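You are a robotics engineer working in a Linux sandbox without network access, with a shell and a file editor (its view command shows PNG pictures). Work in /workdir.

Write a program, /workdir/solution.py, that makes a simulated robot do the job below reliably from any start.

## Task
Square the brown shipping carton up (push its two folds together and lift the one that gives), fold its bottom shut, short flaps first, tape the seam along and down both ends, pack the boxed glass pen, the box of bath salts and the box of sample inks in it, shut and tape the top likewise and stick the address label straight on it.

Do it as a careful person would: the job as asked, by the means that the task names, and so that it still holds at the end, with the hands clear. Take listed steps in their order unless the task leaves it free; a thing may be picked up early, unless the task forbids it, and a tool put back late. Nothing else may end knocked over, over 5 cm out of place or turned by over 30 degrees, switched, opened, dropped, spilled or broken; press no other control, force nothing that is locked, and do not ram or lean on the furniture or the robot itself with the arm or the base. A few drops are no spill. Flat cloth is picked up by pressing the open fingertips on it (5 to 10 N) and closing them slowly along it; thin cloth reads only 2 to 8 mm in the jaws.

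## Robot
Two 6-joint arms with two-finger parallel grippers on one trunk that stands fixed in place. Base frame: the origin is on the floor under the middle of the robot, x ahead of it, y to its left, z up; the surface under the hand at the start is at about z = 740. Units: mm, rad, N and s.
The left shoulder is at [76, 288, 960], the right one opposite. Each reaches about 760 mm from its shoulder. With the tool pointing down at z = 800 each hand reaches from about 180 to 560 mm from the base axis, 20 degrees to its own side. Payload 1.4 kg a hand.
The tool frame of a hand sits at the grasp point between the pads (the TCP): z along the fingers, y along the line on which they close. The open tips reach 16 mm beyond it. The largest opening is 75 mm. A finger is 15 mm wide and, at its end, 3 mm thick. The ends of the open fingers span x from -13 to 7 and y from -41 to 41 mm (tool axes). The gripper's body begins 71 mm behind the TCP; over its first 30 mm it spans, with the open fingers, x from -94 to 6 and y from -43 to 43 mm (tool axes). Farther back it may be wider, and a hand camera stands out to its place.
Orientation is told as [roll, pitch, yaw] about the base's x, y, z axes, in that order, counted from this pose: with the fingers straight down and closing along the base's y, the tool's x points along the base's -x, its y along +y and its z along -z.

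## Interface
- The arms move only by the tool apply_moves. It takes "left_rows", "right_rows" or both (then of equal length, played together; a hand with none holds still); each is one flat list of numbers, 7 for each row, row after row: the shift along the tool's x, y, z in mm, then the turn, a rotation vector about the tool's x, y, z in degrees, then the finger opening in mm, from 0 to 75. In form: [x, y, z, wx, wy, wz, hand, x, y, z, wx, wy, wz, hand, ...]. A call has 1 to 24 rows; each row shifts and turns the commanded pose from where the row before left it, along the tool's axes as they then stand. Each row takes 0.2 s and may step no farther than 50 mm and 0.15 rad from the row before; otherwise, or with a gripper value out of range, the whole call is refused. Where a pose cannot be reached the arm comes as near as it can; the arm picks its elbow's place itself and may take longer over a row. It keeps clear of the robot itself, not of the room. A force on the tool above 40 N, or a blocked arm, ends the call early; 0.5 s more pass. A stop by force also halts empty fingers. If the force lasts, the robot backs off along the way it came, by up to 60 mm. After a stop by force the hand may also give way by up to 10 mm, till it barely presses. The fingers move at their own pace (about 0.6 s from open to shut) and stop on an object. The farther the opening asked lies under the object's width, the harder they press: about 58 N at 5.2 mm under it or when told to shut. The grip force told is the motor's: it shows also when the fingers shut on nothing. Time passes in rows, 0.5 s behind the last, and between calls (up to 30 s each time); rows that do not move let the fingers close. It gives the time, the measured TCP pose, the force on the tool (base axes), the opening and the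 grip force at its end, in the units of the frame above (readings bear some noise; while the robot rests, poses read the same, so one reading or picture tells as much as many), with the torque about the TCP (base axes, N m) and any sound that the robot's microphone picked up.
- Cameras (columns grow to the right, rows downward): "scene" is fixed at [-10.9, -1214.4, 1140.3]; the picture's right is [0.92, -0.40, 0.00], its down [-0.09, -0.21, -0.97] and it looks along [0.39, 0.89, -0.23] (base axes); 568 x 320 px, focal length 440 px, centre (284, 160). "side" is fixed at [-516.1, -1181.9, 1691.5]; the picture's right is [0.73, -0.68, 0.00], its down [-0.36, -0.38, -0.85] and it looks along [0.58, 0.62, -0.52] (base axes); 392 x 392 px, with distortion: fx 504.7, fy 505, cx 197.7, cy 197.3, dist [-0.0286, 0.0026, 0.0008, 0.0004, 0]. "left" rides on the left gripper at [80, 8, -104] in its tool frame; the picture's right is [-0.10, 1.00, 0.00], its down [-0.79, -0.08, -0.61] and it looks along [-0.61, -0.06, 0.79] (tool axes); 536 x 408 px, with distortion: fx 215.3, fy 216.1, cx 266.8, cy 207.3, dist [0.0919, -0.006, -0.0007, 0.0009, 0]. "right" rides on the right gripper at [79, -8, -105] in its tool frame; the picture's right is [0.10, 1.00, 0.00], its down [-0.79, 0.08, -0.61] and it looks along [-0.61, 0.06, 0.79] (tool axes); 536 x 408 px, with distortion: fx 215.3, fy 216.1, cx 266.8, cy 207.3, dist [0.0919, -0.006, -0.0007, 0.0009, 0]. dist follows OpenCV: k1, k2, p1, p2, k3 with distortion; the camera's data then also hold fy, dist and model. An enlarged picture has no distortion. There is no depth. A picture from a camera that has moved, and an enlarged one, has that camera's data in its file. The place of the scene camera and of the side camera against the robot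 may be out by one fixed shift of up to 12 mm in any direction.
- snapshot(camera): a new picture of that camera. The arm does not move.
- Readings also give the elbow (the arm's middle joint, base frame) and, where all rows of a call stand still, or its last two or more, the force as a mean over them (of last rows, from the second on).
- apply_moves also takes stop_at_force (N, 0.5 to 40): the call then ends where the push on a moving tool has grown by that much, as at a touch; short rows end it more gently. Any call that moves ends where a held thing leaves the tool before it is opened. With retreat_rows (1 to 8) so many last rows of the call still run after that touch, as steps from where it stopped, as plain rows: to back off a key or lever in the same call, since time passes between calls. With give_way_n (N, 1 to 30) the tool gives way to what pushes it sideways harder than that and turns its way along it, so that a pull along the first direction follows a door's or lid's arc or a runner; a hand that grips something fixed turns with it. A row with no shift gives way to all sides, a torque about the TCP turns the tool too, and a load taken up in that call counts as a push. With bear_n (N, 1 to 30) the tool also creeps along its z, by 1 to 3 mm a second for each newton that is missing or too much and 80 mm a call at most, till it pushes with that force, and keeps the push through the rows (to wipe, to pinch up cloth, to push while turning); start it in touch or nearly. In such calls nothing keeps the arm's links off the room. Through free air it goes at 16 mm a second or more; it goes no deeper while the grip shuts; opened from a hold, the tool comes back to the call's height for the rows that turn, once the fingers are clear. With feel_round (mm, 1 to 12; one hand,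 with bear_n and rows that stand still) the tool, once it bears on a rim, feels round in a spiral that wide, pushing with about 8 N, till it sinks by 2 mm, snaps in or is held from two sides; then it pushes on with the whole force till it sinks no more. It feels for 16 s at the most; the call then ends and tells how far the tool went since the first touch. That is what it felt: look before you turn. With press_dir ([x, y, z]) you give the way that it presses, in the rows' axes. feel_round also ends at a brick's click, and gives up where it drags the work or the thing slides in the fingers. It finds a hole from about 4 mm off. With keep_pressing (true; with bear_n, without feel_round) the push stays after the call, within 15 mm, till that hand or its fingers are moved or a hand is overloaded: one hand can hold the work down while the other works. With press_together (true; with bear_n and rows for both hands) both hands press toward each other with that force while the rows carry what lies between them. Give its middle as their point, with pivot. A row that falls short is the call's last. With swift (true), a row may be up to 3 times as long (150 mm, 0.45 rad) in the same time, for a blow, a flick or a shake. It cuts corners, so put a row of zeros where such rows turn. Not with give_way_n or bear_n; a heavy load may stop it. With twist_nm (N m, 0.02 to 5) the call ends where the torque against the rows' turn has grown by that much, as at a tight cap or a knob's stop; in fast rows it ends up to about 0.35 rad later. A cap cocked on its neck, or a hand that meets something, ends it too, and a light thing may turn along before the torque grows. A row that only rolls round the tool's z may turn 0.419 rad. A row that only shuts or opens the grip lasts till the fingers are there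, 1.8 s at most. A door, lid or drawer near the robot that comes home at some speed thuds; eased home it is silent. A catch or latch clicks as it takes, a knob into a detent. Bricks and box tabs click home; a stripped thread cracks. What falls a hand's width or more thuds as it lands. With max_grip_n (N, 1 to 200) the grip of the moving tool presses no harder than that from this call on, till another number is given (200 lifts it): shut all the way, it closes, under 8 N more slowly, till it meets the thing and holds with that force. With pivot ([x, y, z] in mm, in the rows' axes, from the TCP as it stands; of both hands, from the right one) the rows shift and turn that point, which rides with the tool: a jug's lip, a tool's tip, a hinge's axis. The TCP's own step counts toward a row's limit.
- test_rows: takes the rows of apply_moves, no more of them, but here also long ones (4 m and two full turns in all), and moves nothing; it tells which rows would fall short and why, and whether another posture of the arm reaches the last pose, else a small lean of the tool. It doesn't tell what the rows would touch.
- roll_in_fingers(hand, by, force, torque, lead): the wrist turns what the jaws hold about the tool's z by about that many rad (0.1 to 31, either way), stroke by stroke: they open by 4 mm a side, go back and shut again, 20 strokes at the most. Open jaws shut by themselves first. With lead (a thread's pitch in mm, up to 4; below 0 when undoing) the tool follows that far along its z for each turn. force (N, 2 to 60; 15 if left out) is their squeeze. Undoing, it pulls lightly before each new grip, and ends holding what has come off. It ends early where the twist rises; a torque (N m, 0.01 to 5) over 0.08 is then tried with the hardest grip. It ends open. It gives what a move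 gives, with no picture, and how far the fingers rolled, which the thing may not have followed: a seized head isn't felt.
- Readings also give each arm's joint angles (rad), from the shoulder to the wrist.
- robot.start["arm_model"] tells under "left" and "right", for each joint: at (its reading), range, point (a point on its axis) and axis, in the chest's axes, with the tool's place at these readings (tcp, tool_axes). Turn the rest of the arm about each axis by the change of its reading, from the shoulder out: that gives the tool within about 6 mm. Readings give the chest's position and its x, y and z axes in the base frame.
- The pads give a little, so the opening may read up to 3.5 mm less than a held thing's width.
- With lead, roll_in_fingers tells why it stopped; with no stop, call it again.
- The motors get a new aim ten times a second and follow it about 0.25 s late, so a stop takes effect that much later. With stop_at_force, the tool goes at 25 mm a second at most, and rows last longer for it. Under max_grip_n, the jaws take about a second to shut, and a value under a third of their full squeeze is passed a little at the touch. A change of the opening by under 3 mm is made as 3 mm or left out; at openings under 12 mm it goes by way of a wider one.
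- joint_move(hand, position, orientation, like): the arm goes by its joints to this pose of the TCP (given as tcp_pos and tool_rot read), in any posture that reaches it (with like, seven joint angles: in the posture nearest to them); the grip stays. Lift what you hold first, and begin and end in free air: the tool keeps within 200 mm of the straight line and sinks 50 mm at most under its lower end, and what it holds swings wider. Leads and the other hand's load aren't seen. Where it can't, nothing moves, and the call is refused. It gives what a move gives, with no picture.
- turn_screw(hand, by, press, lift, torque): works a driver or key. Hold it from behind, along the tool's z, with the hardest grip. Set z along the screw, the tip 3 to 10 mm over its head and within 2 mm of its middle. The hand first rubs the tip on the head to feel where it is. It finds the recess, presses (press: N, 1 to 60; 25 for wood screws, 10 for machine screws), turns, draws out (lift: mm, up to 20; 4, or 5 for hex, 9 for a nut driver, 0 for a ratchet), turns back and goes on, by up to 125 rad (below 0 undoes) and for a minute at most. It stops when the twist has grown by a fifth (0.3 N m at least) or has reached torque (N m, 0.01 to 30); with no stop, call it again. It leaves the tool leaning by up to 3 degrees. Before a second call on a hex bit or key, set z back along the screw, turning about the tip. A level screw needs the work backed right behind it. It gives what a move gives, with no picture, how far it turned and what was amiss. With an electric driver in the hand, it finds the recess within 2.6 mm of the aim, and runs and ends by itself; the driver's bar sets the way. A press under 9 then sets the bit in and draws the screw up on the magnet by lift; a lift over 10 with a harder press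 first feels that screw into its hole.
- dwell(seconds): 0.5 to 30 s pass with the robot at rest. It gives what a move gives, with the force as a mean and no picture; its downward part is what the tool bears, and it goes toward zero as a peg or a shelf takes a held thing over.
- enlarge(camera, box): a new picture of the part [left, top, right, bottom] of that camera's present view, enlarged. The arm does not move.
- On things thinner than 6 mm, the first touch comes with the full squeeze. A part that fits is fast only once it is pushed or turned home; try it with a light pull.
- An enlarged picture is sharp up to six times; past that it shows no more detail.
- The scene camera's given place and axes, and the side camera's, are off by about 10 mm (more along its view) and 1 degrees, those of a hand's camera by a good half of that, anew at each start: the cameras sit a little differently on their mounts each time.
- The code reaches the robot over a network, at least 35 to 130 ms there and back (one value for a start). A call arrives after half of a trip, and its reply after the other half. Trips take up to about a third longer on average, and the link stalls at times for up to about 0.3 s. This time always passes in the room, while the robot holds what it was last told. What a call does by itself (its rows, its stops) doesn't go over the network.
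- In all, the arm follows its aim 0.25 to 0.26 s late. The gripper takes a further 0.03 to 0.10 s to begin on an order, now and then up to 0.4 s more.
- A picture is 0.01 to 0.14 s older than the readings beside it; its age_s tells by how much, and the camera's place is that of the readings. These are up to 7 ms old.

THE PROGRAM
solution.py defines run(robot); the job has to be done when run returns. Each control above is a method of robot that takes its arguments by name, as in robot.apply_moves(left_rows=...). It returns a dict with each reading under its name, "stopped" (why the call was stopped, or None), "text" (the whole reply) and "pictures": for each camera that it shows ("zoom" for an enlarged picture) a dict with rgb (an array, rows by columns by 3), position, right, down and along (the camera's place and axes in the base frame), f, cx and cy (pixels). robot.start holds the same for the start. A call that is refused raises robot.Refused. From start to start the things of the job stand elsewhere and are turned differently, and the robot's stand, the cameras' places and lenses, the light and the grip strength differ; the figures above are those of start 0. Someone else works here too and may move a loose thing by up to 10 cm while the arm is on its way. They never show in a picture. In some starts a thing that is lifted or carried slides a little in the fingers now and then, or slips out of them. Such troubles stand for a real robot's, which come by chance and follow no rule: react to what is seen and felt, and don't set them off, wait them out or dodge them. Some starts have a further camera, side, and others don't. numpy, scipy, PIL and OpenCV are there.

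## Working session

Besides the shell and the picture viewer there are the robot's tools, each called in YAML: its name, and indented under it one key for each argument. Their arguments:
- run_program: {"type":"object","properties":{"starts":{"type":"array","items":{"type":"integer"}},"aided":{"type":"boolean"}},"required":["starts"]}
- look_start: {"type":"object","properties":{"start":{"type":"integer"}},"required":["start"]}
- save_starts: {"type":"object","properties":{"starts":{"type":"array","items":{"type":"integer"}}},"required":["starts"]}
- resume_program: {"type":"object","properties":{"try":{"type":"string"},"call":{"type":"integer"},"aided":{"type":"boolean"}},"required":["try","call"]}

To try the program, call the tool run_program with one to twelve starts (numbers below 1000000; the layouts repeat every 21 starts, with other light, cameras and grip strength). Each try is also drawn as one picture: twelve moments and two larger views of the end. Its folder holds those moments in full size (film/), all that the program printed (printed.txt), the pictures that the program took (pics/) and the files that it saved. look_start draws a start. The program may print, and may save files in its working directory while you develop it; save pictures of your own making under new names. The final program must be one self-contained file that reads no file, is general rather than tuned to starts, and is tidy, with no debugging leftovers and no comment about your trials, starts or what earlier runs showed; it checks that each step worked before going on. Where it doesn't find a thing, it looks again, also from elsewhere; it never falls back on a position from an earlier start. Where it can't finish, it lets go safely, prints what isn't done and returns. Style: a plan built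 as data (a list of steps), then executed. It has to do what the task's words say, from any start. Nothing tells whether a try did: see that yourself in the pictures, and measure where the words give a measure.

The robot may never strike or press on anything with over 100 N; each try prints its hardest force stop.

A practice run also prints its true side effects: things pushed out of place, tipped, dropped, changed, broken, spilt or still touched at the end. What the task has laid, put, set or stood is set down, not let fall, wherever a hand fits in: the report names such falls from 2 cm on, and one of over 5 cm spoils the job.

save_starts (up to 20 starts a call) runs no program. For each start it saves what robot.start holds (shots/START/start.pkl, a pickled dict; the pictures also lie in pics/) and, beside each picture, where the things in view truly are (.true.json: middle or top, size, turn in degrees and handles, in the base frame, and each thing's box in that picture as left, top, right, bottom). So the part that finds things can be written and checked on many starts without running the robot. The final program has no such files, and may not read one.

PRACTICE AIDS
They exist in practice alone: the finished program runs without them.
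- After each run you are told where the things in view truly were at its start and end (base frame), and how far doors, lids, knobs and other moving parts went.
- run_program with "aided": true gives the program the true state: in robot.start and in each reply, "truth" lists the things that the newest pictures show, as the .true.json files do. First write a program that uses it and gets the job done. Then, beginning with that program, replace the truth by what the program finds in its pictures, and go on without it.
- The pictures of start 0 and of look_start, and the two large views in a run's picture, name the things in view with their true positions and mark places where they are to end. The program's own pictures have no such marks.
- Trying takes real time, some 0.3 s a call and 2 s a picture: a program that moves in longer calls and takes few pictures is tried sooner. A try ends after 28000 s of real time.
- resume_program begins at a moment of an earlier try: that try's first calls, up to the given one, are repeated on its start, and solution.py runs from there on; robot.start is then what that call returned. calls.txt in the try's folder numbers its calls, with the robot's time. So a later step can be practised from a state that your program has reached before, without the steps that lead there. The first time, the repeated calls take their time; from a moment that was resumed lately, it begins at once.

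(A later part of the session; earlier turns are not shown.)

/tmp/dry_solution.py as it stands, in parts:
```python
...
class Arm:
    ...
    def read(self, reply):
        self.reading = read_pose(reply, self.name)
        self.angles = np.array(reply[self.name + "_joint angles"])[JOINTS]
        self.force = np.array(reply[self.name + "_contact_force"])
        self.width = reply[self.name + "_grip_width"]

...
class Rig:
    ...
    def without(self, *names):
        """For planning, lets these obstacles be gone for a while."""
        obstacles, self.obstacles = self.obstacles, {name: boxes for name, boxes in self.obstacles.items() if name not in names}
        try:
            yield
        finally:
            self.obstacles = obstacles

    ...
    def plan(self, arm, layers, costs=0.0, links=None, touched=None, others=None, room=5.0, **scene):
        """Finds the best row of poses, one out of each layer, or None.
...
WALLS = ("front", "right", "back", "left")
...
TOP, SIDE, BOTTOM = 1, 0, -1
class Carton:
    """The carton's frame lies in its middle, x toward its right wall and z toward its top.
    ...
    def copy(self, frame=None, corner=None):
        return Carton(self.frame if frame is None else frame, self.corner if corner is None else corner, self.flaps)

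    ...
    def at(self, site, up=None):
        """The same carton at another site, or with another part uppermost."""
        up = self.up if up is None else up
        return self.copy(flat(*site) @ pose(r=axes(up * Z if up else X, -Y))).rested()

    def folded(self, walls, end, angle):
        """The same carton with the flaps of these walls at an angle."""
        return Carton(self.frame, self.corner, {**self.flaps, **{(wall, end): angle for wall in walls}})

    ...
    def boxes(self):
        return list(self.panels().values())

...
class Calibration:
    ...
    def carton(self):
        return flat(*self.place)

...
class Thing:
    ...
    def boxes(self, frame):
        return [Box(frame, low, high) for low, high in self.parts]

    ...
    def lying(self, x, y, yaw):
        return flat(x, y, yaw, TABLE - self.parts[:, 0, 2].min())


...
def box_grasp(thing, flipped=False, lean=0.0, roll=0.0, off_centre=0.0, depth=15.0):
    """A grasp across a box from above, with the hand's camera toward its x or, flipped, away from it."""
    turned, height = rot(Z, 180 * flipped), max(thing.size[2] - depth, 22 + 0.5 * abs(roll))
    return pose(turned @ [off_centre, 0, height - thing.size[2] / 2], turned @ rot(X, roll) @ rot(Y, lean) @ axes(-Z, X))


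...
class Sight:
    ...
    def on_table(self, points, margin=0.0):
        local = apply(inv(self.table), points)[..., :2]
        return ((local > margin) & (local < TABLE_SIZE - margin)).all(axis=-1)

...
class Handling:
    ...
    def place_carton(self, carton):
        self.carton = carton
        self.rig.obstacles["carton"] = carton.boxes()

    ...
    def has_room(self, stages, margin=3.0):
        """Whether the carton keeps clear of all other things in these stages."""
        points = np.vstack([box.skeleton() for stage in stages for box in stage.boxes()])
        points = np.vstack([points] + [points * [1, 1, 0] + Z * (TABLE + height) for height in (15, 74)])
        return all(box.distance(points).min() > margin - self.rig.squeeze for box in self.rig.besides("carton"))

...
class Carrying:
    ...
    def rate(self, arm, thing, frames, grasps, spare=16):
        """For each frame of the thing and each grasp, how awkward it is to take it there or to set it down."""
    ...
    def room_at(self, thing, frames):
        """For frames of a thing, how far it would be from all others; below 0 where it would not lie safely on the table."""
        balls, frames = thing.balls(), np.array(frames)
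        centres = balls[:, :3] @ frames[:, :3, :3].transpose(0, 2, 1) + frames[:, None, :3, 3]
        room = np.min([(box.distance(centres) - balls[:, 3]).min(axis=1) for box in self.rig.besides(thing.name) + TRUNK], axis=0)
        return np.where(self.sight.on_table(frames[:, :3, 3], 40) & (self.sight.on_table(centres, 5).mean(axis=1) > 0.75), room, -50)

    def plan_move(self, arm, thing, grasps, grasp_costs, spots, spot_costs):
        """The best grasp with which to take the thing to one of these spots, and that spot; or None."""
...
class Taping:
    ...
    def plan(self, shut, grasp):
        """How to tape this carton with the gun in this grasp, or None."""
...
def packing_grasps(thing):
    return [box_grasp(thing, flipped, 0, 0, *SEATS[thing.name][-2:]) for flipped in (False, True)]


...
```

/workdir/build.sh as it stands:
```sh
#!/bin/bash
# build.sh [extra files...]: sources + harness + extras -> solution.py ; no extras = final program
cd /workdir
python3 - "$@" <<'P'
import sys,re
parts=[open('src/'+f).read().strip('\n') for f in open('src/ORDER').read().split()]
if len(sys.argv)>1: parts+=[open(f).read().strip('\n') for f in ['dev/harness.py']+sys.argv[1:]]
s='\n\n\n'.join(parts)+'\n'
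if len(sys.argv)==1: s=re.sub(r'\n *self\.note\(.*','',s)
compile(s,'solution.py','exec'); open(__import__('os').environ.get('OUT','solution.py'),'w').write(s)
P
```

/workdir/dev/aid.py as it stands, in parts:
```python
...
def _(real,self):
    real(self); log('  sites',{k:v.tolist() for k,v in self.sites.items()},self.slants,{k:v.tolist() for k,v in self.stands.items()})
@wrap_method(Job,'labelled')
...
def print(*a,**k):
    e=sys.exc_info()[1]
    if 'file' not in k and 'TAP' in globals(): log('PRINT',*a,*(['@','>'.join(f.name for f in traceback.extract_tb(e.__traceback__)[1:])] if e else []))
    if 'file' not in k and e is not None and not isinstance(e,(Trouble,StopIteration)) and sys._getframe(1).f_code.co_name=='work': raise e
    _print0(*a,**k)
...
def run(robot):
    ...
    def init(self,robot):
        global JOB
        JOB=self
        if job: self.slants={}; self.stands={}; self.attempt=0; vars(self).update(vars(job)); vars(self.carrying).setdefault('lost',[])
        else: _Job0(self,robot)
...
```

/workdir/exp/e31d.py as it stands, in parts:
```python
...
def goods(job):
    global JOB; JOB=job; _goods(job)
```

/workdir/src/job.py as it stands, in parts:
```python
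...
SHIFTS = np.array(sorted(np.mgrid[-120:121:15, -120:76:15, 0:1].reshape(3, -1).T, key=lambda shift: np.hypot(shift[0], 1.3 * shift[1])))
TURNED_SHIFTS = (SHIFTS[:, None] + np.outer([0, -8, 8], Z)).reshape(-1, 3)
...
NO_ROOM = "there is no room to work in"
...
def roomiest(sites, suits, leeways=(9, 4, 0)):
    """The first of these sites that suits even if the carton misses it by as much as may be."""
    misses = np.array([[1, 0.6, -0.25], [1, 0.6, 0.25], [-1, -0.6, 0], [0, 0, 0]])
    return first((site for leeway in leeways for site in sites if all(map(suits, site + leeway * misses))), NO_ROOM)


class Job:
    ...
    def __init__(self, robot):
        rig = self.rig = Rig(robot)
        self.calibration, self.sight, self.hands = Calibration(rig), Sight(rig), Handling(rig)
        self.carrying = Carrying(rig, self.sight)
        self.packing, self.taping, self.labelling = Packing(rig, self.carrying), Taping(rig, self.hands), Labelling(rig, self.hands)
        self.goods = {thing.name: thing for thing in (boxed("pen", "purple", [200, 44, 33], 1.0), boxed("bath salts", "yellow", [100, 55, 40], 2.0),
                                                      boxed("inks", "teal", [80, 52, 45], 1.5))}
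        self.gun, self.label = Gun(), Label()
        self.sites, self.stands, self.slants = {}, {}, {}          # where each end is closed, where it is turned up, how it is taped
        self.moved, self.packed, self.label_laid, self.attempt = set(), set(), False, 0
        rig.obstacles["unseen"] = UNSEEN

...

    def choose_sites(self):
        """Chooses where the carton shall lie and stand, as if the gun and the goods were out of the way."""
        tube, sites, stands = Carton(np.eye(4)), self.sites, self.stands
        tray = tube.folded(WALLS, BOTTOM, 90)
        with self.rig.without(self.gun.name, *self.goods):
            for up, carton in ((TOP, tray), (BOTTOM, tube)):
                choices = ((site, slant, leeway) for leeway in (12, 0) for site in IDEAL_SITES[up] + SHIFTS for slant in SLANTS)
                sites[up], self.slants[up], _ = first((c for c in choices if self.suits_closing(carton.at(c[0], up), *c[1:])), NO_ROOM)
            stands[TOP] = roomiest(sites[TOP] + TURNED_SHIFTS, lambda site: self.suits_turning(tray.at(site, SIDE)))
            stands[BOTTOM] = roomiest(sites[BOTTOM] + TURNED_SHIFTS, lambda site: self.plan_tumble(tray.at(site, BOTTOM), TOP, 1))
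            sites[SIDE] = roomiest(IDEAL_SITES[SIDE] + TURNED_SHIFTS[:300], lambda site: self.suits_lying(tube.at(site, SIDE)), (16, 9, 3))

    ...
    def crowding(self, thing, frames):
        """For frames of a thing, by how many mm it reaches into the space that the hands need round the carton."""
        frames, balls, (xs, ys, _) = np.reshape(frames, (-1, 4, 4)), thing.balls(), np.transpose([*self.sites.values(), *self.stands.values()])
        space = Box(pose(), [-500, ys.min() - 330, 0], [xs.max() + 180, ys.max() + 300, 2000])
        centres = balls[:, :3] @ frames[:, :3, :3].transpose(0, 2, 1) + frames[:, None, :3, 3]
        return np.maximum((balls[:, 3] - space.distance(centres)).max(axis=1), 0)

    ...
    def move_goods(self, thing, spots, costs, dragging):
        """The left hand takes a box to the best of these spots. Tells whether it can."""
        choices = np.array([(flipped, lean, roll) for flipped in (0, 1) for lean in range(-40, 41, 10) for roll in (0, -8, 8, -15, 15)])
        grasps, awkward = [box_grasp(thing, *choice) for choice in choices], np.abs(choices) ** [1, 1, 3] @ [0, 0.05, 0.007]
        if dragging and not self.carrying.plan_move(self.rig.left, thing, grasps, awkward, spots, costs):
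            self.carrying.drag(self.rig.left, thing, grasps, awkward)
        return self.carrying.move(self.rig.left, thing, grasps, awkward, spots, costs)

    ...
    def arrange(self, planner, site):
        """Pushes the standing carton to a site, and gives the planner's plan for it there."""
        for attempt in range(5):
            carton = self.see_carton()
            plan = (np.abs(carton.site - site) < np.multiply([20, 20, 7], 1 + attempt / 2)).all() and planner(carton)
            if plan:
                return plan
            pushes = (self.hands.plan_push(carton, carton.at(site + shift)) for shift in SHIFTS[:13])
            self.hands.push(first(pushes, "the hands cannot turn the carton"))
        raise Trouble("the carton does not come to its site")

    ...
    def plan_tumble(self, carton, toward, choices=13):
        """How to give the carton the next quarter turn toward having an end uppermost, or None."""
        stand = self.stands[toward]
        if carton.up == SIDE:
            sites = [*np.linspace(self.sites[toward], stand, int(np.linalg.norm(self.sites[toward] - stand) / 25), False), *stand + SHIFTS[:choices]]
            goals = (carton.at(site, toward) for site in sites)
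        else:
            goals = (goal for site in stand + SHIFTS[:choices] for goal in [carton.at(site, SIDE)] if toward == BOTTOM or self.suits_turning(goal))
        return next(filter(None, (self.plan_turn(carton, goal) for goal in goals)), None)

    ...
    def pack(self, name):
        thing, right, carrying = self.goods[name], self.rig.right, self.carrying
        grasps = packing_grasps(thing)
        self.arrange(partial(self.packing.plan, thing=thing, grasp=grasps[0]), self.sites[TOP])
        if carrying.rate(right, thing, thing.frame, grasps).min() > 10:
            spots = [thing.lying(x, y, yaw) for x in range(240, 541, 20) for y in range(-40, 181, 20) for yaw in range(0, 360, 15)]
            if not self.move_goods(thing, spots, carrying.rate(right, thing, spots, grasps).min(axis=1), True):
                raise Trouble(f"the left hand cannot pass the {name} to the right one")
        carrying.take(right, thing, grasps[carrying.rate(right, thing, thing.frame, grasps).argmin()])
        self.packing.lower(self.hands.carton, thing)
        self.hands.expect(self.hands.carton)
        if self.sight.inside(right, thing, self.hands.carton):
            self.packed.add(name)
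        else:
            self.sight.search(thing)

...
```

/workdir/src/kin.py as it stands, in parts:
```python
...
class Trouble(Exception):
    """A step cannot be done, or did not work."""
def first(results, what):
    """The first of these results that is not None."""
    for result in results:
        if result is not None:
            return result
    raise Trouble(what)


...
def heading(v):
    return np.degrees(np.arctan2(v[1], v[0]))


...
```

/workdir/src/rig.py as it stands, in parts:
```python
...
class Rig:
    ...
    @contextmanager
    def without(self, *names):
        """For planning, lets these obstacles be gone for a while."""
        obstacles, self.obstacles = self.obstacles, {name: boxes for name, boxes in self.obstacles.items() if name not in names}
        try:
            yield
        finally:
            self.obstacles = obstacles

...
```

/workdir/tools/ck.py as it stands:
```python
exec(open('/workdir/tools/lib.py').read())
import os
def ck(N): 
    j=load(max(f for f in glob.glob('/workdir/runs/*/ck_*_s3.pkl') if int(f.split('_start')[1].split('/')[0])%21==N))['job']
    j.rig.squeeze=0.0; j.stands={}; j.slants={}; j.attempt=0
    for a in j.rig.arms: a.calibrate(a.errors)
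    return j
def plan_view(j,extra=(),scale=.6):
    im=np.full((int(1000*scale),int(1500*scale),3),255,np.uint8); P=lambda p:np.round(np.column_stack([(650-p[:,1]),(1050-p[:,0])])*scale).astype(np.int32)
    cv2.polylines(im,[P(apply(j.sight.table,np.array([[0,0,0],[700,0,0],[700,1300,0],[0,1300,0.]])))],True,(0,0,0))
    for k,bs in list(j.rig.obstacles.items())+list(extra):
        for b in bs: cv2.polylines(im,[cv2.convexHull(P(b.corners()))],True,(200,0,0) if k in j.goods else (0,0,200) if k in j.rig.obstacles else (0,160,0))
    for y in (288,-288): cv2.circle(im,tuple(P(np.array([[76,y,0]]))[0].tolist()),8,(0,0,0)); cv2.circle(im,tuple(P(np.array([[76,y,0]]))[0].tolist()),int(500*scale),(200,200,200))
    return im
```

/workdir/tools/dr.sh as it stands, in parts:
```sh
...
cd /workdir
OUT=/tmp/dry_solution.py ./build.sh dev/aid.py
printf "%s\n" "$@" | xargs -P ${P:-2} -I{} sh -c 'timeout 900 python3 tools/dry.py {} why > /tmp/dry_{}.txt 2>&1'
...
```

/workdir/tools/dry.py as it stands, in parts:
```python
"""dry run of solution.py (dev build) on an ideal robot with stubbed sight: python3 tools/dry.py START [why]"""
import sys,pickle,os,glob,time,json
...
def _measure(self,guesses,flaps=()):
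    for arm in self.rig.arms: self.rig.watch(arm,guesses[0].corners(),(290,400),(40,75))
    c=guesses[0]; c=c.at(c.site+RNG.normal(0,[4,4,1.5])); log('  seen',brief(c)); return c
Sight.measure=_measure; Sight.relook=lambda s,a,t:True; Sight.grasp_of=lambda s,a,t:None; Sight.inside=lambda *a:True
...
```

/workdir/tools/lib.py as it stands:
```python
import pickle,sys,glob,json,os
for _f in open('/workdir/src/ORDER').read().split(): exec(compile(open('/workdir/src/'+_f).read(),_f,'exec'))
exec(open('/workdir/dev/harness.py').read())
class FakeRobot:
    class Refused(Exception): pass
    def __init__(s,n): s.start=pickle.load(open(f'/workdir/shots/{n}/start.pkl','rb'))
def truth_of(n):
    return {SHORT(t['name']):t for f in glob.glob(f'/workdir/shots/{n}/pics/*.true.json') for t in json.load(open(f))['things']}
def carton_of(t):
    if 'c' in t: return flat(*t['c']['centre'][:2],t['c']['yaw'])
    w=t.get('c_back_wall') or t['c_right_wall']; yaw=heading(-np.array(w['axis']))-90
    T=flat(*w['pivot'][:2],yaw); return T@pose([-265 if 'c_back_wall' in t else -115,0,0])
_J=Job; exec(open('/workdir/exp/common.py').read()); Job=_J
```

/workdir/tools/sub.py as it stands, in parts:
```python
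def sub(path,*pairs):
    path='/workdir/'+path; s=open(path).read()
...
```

```bash
cd /workdir && grep -A60 "STEP 9" /tmp/dry/2/log.txt | grep -v "poor" | uniq | cut -c1-170 | head -12; grep -v poor /tmp/dry/2/log.txt | grep -A400 "STEP 13" | grep -B400 "STEP 14" | uniq | cut -c1-150 | awk '/no plan/{n++; if(n>1)next} !/no plan/{n=0} 1' | head -30; echo; grep -v poor /tmp/dry/9/log.txt | grep -v "no plan" | grep "take\|put\|drag\|PRINT" | cut -c1-170 | head -20
```

```text
147 194s STEP 9 stand the carton bottom up
147 194s   no plan left 12 layers: no chain
147 194s PRINT stand the carton bottom up: the hands cannot turn the carton over @ turn_over>first
166 233s   seen [413.7, -188.2, 3.7] up-1.00 c93.0 [0,0,0,0] [0,0,0,0]
166 233s   end True cpu5
166 233s STEP 10 fold the short flaps of the bottom
166 233s   no plan left 12 layers: 8:3['touched']
208 285s   seen [413.3, -186.0, 2.8] up-1.00 c93.0 [0,89,0,89] [0,0,0,0]
208 285s   end True cpu3
208 285s STEP 11 fold the long flaps of the bottom
220 316s   seen [415.5, -173.6, 41.3] up-1.00 c93.0 [0,89,0,89] [0,0,0,0]
220 316s   no plan left 5 layers: 1:4['arm']
316 460s STEP 13 stand the carton upright
330 490s   seen [408.4, -191.9, 0.7] up-1.00 c93.0 [90,90,90,90] [0,0,0,0]
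330 490s   no plan left 12 layers: no chain
341 516s   seen [418.4, -184.5, 4.6] up-1.00 c93.0 [90,90,90,90] [0,0,0,0]
341 516s   no plan left 12 layers: no chain
354 539s   seen [417.9, -184.2, 3.4] up-1.00 c93.0 [90,90,90,90] [0,0,0,0]
354 539s   no plan left 12 layers: no chain
366 558s   seen [414.3, -181.5, 1.3] up-1.00 c93.0 [90,90,90,90] [0,0,0,0]
366 558s   no plan left 12 layers: no chain
371 571s PRINT stand the carton upright: the carton does not come to its site @ turn_over>arrange
379 585s   seen [413.3, -184.0, 5.7] up-1.00 c93.0 [90,90,90,90] [0,0,0,0]
394 627s   seen [356.9, -244.3, 10.2] up0.00 c93.0 [90,90,90,90] [0,0,0,0]
394 627s   no plan left 12 layers: 10:4['label']
408 664s   seen [403.9, -190.9, 7.7] up1.00 c93.0 [90,90,90,90] [0,0,0,0]
408 664s   end True cpu22
408 664s STEP 14 pack the pen

50 0s   take left pen [538.  223.4] 103 tool z [0.04, -0.17, -0.98]
58 13s   put [450. 350.] -90
64 24s   take left inks [604.7  42.6] 113 tool z [0.25, -0.59, -0.77]
71 36s   put [540. 375.] -90
77 48s   take right tape gun [ 606.4 -605.8] -16 tool z [0.48, -0.14, -0.87]
85 62s   put [ 420. -620.] 36
245 340s   take right tape gun [ 420. -620.] 36 tool z [0.17, 0.12, -0.98]
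293 417s   put [ 420. -620.] 36
365 544s   drag pen [450. 350.] [450. 350.]
365 544s PRINT pack the pen: the left hand cannot pass the pen to the right one @ pack
377 555s   drag pen [450. 350.] [450. 350.]
377 555s PRINT pack the pen: the left hand cannot pass the pen to the right one @ pack
389 565s   drag pen [450. 350.] [450. 350.]
389 565s PRINT pack the pen: the left hand cannot pass the pen to the right one @ pack
401 577s   drag pen [450. 350.] [450. 350.]
401 577s PRINT pack the pen: the left hand cannot pass the pen to the right one @ pack
413 588s   drag pen [450. 350.] [450. 350.]
413 588s PRINT pack the pen: the left hand cannot pass the pen to the right one @ pack
416 590s PRINT stopped after step 14 @ run><lambda>>work
416 590s PRINT 9 dry: robot s 590 cpu s 171
```

```bash
cd /workdir && cat > /tmp/t3.py <<'E'
exec(open('/workdir/tools/ck.py').read())
j=ck(9); rig=j.rig; c=j.carrying
tray=Carton(np.eye(4)).folded(WALLS,BOTTOM,90)
with rig.without(j.gun.name,*j.goods):
  for site in ([480,-135,3],[480,-150,3],[480,-165,3],[480,-195,3],[495,-135,3]):
    j.hands.place_carton(tray.at(site,TOP))
    for th in j.goods.values():
        spots=np.array([th.lying(x, y, yaw) for x in range(240, 541, 20) for y in range(-40, 181, 20) for yaw in range(0, 360, 15)])
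        r=c.rate(rig.right,th,spots,packing_grasps(th)).min(axis=1); room=c.room_at(th,spots); good=np.isfinite(r)&(room>10)
        choices = np.array([(flipped, lean, roll) for flipped in (0, 1) for lean in range(-40, 41, 10) for roll in (0, -8, 8, -15, 15)])
        l=c.rate(rig.left,th,spots[good],[box_grasp(th,*k) for k in choices]) if good.any() else np.zeros((0,1))
        print(site,th.name,np.isfinite(r).sum(),good.sum(),np.isfinite(l).any(1).sum(),[(int(s[0,3]),int(s[1,3]),round(heading(s[:,0])),int(k),int(q)) for s,k,q in zip(spots[good],np.isfinite(l).sum(1),r[good])][:6], bool(j.packing.plan(j.hands.carton,th,packing_grasps(th)[0])))
E
python3 /tmp/t3.py > /tmp/a.txt & cat > /tmp/t4.py <<'E'
exec(open('/workdir/tools/ck.py').read())
j=ck(2); rig=j.rig
e=Carton(np.eye(4)); sh=e.folded(WALLS,BOTTOM,90)
_pt=paired_turns
with rig.without(j.gun.name,*j.goods):
  for name,rolls,leans in (('now',np.arange(0,360,15),np.arange(-21,29,7)),('fine',np.arange(0,360,7.5),np.arange(-21,29,7)),('finer',np.arange(0,360,7.5),np.arange(-28,36,4))):
    def paired_turns(a,b):
        t,l,le=_pt(rolls,leans); 
        if name=='finer':
            roll, lean = np.divmod(np.arange(len(t)), len(leans)); l=(roll[:, None] == roll) & (np.abs(lean[:, None] - lean) <= 4)
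        return t,l,le
    t0=time.time()
    for y in (-170,-185,-200):
        row=[]
        for yaw in (-1,3,7):
          for x in (400,415,430):
            p=j.hands.plan_tumble(sh.at([x,y,yaw],BOTTOM),sh.at([360,-240,11],SIDE)); row.append('%3.0f'%p.ways[rig.left].cost if p else '  .')
          row.append('|')
        print(name,y,*row)
    print(time.time()-t0)
E
python3 /tmp/t4.py; wait; cat /tmp/a.txt
```

```text
now -170  24  24   . |  20  20   . |  15   .   . |
now -185  21  22  23 |  17  19  19 |  14  16  18 |
now -200  18  20  20 |  15  17  18 |  13  15  17 |
4.612628936767578
fine -170  24  24   . |  20  20   . |  15   .   . |
fine -185  21  22  23 |  17  19  19 |  14  16  18 |
fine -200  18  20  20 |  15  17  18 |  13  15  17 |
6.320959091186523
finer -170  27  28   . |  24  25   . |  20   .   . |
finer -185  25  26  27 |  22  24  24 |  19  21  23 |
finer -200  22  24  25 |  20  22  23 |  18  20  21 |
8.983864545822144
[480, -135, 3] pen 970 0 0 [] True
[480, -135, 3] bath salts 888 2 2 [(440, 60, 150, 10, 3), (440, 60, -30, 10, 3)] True
[480, -135, 3] inks 944 2 2 [(440, 60, 150, 10, 9), (440, 60, -30, 10, 9)] True
[480, -150, 3] pen 1060 0 0 [] True
[480, -150, 3] bath salts 996 6 6 [(440, 40, 150, 6, 5), (440, 40, -30, 6, 5), (440, 60, 150, 17, 1), (440, 60, -30, 17, 1), (460, 40, 150, 6, 7), (460, 40, -30, 6, 7)] True
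[480, -150, 3] inks 1018 2 2 [(440, 60, 150, 18, 3), (440, 60, -30, 18, 3)] True
[480, -165, 3] pen 1172 2 2 [(460, 40, 150, 14, 2), (460, 40, -30, 14, 2)] True
[480, -165, 3] bath salts 1100 10 10 [(440, 20, 150, 6, 9), (440, 20, -30, 6, 9), (440, 40, 135, 13, 6), (440, 40, 150, 15, 1), (440, 40, -45, 13, 6), (440, 40, -30, 15, 1)] True
[480, -165, 3] inks 1126 8 8 [(440, 40, 150, 15, 3), (440, 40, -30, 15, 3), (440, 60, 120, 21, 6), (440, 60, 150, 22, 3), (440, 60, -60, 21, 6), (440, 60, -30, 22, 3)] True
[480, -195, 3] pen 1378 26 26 [(440, 20, 135, 18, 1), (440, 20, -45, 18, 1), (440, 40, 105, 20, 12), (440, 40, 120, 21, 4), (440, 40, 135, 22, 0), (440, 40, -75, 20, 12)] True
[480, -195, 3] bath salts 1300 42 42 [(440, -20, 30, 10, 9), (440, -20, -150, 10, 9), (440, 0, 150, 10, 5), (440, 0, -30, 10, 5), (440, 20, 120, 18, 7), (440, 20, 135, 17, 0)] True
[480, -195, 3] inks 1370 54 54 [(440, -20, 30, 11, 10), (440, -20, 45, 14, 8), (440, -20, -150, 11, 10), (440, -20, -135, 14, 8), (440, 0, 0, 14, 2), (440, 0, 15, 15, 2)] True
[495, -135, 3] pen 1070 0 0 [] True
[495, -135, 3] bath salts 994 2 2 [(440, 60, 150, 10, 3), (440, 60, -30, 10, 3)] True
[495, -135, 3] inks 1044 2 2 [(440, 60, 150, 10, 8), (440, 60, -30, 10, 8)] True
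```

```bash
cd /workdir && cat > /tmp/e.py <<'E'
exec(open('/workdir/tools/sub.py').read())
sub('src/rig.py',('''    def without(self, *names):
        """For planning, lets these obstacles be gone for a while."""
        obstacles, self.obstacles = self.obstacles, {name: boxes for name, boxes in self.obstacles.items() if name not in names}
''','''    def without(self, *names, **instead):
        """For planning, lets these obstacles be gone for a while, and others be there instead."""
        obstacles, self.obstacles = self.obstacles, {name: boxes for name, boxes in self.obstacles.items() if name not in names} | instead
'''))
sub('src/job.py',
('''        self.sites, self.stands, self.slants = {}, {}, {}          # where each end is closed, where it is turned up, how it is taped
''','''        self.sites, self.slants = {}, {}                           # where the carton is squared and each end closed, how it is taped
        self.stands, self.landings = {}, {}                        # where it can be tumbled, where it shall be when an end has come up
'''),
('''    def choose_sites(self):''','''    def handover_spots(self, thing):
        """Places where a box may be set down for the right hand, and how awkward they are for it."""
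        spots = np.array([thing.lying(x, y, yaw) for x in range(240, 541, 20) for y in range(-40, 181, 20) for yaw in range(0, 360, 15)])
        spots = spots[self.carrying.room_at(thing, spots) > 10]
        return spots, self.carrying.rate(self.rig.right, thing, spots, packing_grasps(thing)).min(axis=1)

    def suits_packing(self, carton, spots):
        """Whether the right hand can pack the carton at its site, with so many places beside it to take each box from."""
        with self.rig.without(carton=carton.boxes()):
            return self.sight.on_table(carton.frame[:3, 3], 85) and self.hands.has_room([carton], 10) and all(
                (self.handover_spots(thing)[1] < 10).sum() >= spots and self.packing.plan(carton, thing, packing_grasps(thing)[0])
                for thing in self.goods.values())

    def choose_sites(self):'''),
('''            stands[TOP] = roomiest(sites[TOP] + TURNED_SHIFTS,''','''            choices = (site for spots in (14, 2) for site in sites[TOP] + SHIFTS[:90] if self.suits_packing(tray.at(site, TOP), spots))
            self.landings = {BOTTOM: sites[BOTTOM], TOP: first((site for site in choices), NO_ROOM)}
            stands[TOP] = roomiest(self.landings[TOP] + TURNED_SHIFTS,'''),
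("np.transpose([*self.sites.values(), *self.stands.values()])","np.transpose([*self.sites.values(), *self.stands.values(), *self.landings.values()])"),
('''        stand = self.stands[toward]
        if carton.up == SIDE:
            sites = [*np.linspace(self.sites[toward], stand, int(np.linalg.norm(self.sites[toward] - stand) / 25), False), *stand + SHIFTS[:choices]]
''','''        stand, landing = self.stands[toward], self.landings[toward]
        if carton.up == SIDE:
            sites = [*np.linspace(landing, stand, int(np.linalg.norm(landing - stand) / 20), False), *stand + SHIFTS[:choices]]
'''),
('''grasp=grasps[0]), self.sites[TOP])''','''grasp=grasps[0]), self.landings[TOP])'''),
('''            spots = [thing.lying(x, y, yaw) for x in range(240, 541, 20) for y in range(-40, 181, 20) for yaw in range(0, 360, 15)]
            if not self.move_goods(thing, spots, carrying.rate(right, thing, spots, grasps).min(axis=1), True):
''','''            if not self.move_goods(thing, *self.handover_spots(thing), True):
'''),
('''            if plan:
                return plan
''','''            if plan:
                return plan
            if (np.abs(carton.site - site) < [6, 6, 3]).all():
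                break
'''),
('''raise Trouble("the carton does not come to its site")''','''raise Trouble("the carton does not come to where the hands can work on it")'''),
('''        if dragging and not self.carrying.plan_move(self.rig.left, thing, grasps, awkward, spots, costs):''',
'''        if dragging and (self.carrying.rate(self.rig.left, thing, thing.frame, grasps) + awkward).min() > 12:'''),
("first((site for site in choices), NO_ROOM)","first(choices, NO_ROOM)"))
sub('tools/dry.py',("c=guesses[0]; c=c.at(","c=guesses[0]; c=c.copy(corner=90) if c.flaps['front',BOTTOM]>80 else c; c=c.at("))
sub('dev/aid.py',("self.slants={}; self.stands={};","self.slants={}; self.stands={}; self.landings={};"),("{k:v.tolist() for k,v in self.stands.items()})","{k:v.tolist() for k,v in self.stands.items()},self.landings[TOP])"))
sub('tools/ck.py',("j.stands={};","j.stands={}; j.landings={};"))
E
python3 /tmp/e.py; sed -n 22,33p src/kin.py; sed -n 153,185p src/kin.py
```

```text
class Trouble(Exception):
    """A step cannot be done, or did not work."""


def first(results, what):
    """The first of these results that is not None."""
    for result in results:
        if result is not None:
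            return result
    raise Trouble(what)


class Box:
    """A box about the origin of a frame."""

    def __init__(self, frame, low, high):
        low, high = np.array(low, float), np.array(high, float)
        self.frame, self.half = frame @ pose((low + high) / 2), (high - low) / 2

    def distance(self, points):
        d = np.abs((points - self.frame[:3, 3]) @ self.frame[:3, :3]) - self.half
        return np.sqrt((np.maximum(d, 0) ** 2).sum(axis=-1)) + np.minimum(d.max(axis=-1), 0)

    def corners(self):
        return apply(self.frame, SIGNS * self.half)

    def skeleton(self):
        """Points along its edges."""
        return np.linspace(*self.corners()[BOX_EDGES.T], 7).reshape(-1, 3)

    def entry(self, eye, rays):
        """After how many of their lengths rays from an eye enter the box; infinity where they miss it."""
        start, ways = (eye - self.frame[:3, 3]) @ self.frame[:3, :3], rays @ self.frame[:3, :3] + 1e-9
        a, b = (-self.half - start) / ways, (self.half - start) / ways
        near, far = np.minimum(a, b).max(axis=-1), np.maximum(a, b).min(axis=-1)
        return np.where((near < far) & (far > 0), near, np.inf)

    def balls(self, radius):
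        """Balls that fill the box, as rows of x, y, z and radius."""
        radius = min(radius, max(self.half.min(), 8.0))
        spans = [np.linspace(-1, 1, int(np.ceil(h / radius))) * (h - radius) if h > radius else [0.0] for h in self.half]
        centres = np.stack(np.meshgrid(*spans), axis=-1).reshape(-1, 3)
        return np.column_stack([apply(self.frame, centres), np.full(len(centres), radius * 1.15)])
```

```bash
cd /workdir; cat tools/dr.sh; wc -l src/*.py; ls runs | tail -5
```

```text
#!/bin/bash
# dr.sh N... : dry runs of the current sources, P at a time, short report
cd /workdir
OUT=/tmp/dry_solution.py ./build.sh dev/aid.py
printf "%s\n" "$@" | xargs -P ${P:-2} -I{} sh -c 'timeout 900 python3 tools/dry.py {} why > /tmp/dry_{}.txt 2>&1'
for n in "$@"; do echo "[$n] $(grep -o "sites .*" /tmp/dry/$n/log.txt | tr -d ' ')"; uniq /tmp/dry_$n.txt | tail -${T:-5} | cut -c1-170; done
   239 src/arm.py
   151 src/calib.py
   113 src/cam.py
   170 src/carrying.py
    98 src/carton.py
   147 src/fit.py
   305 src/handling.py
   446 src/job.py
   243 src/kin.py
    96 src/label.py
    61 src/packing.py
   375 src/rig.py
   238 src/sight.py
   123 src/taping.py
    94 src/things.py
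  2899 total
071_start3
072_start3
073_start3
074_start3
075_start3
```

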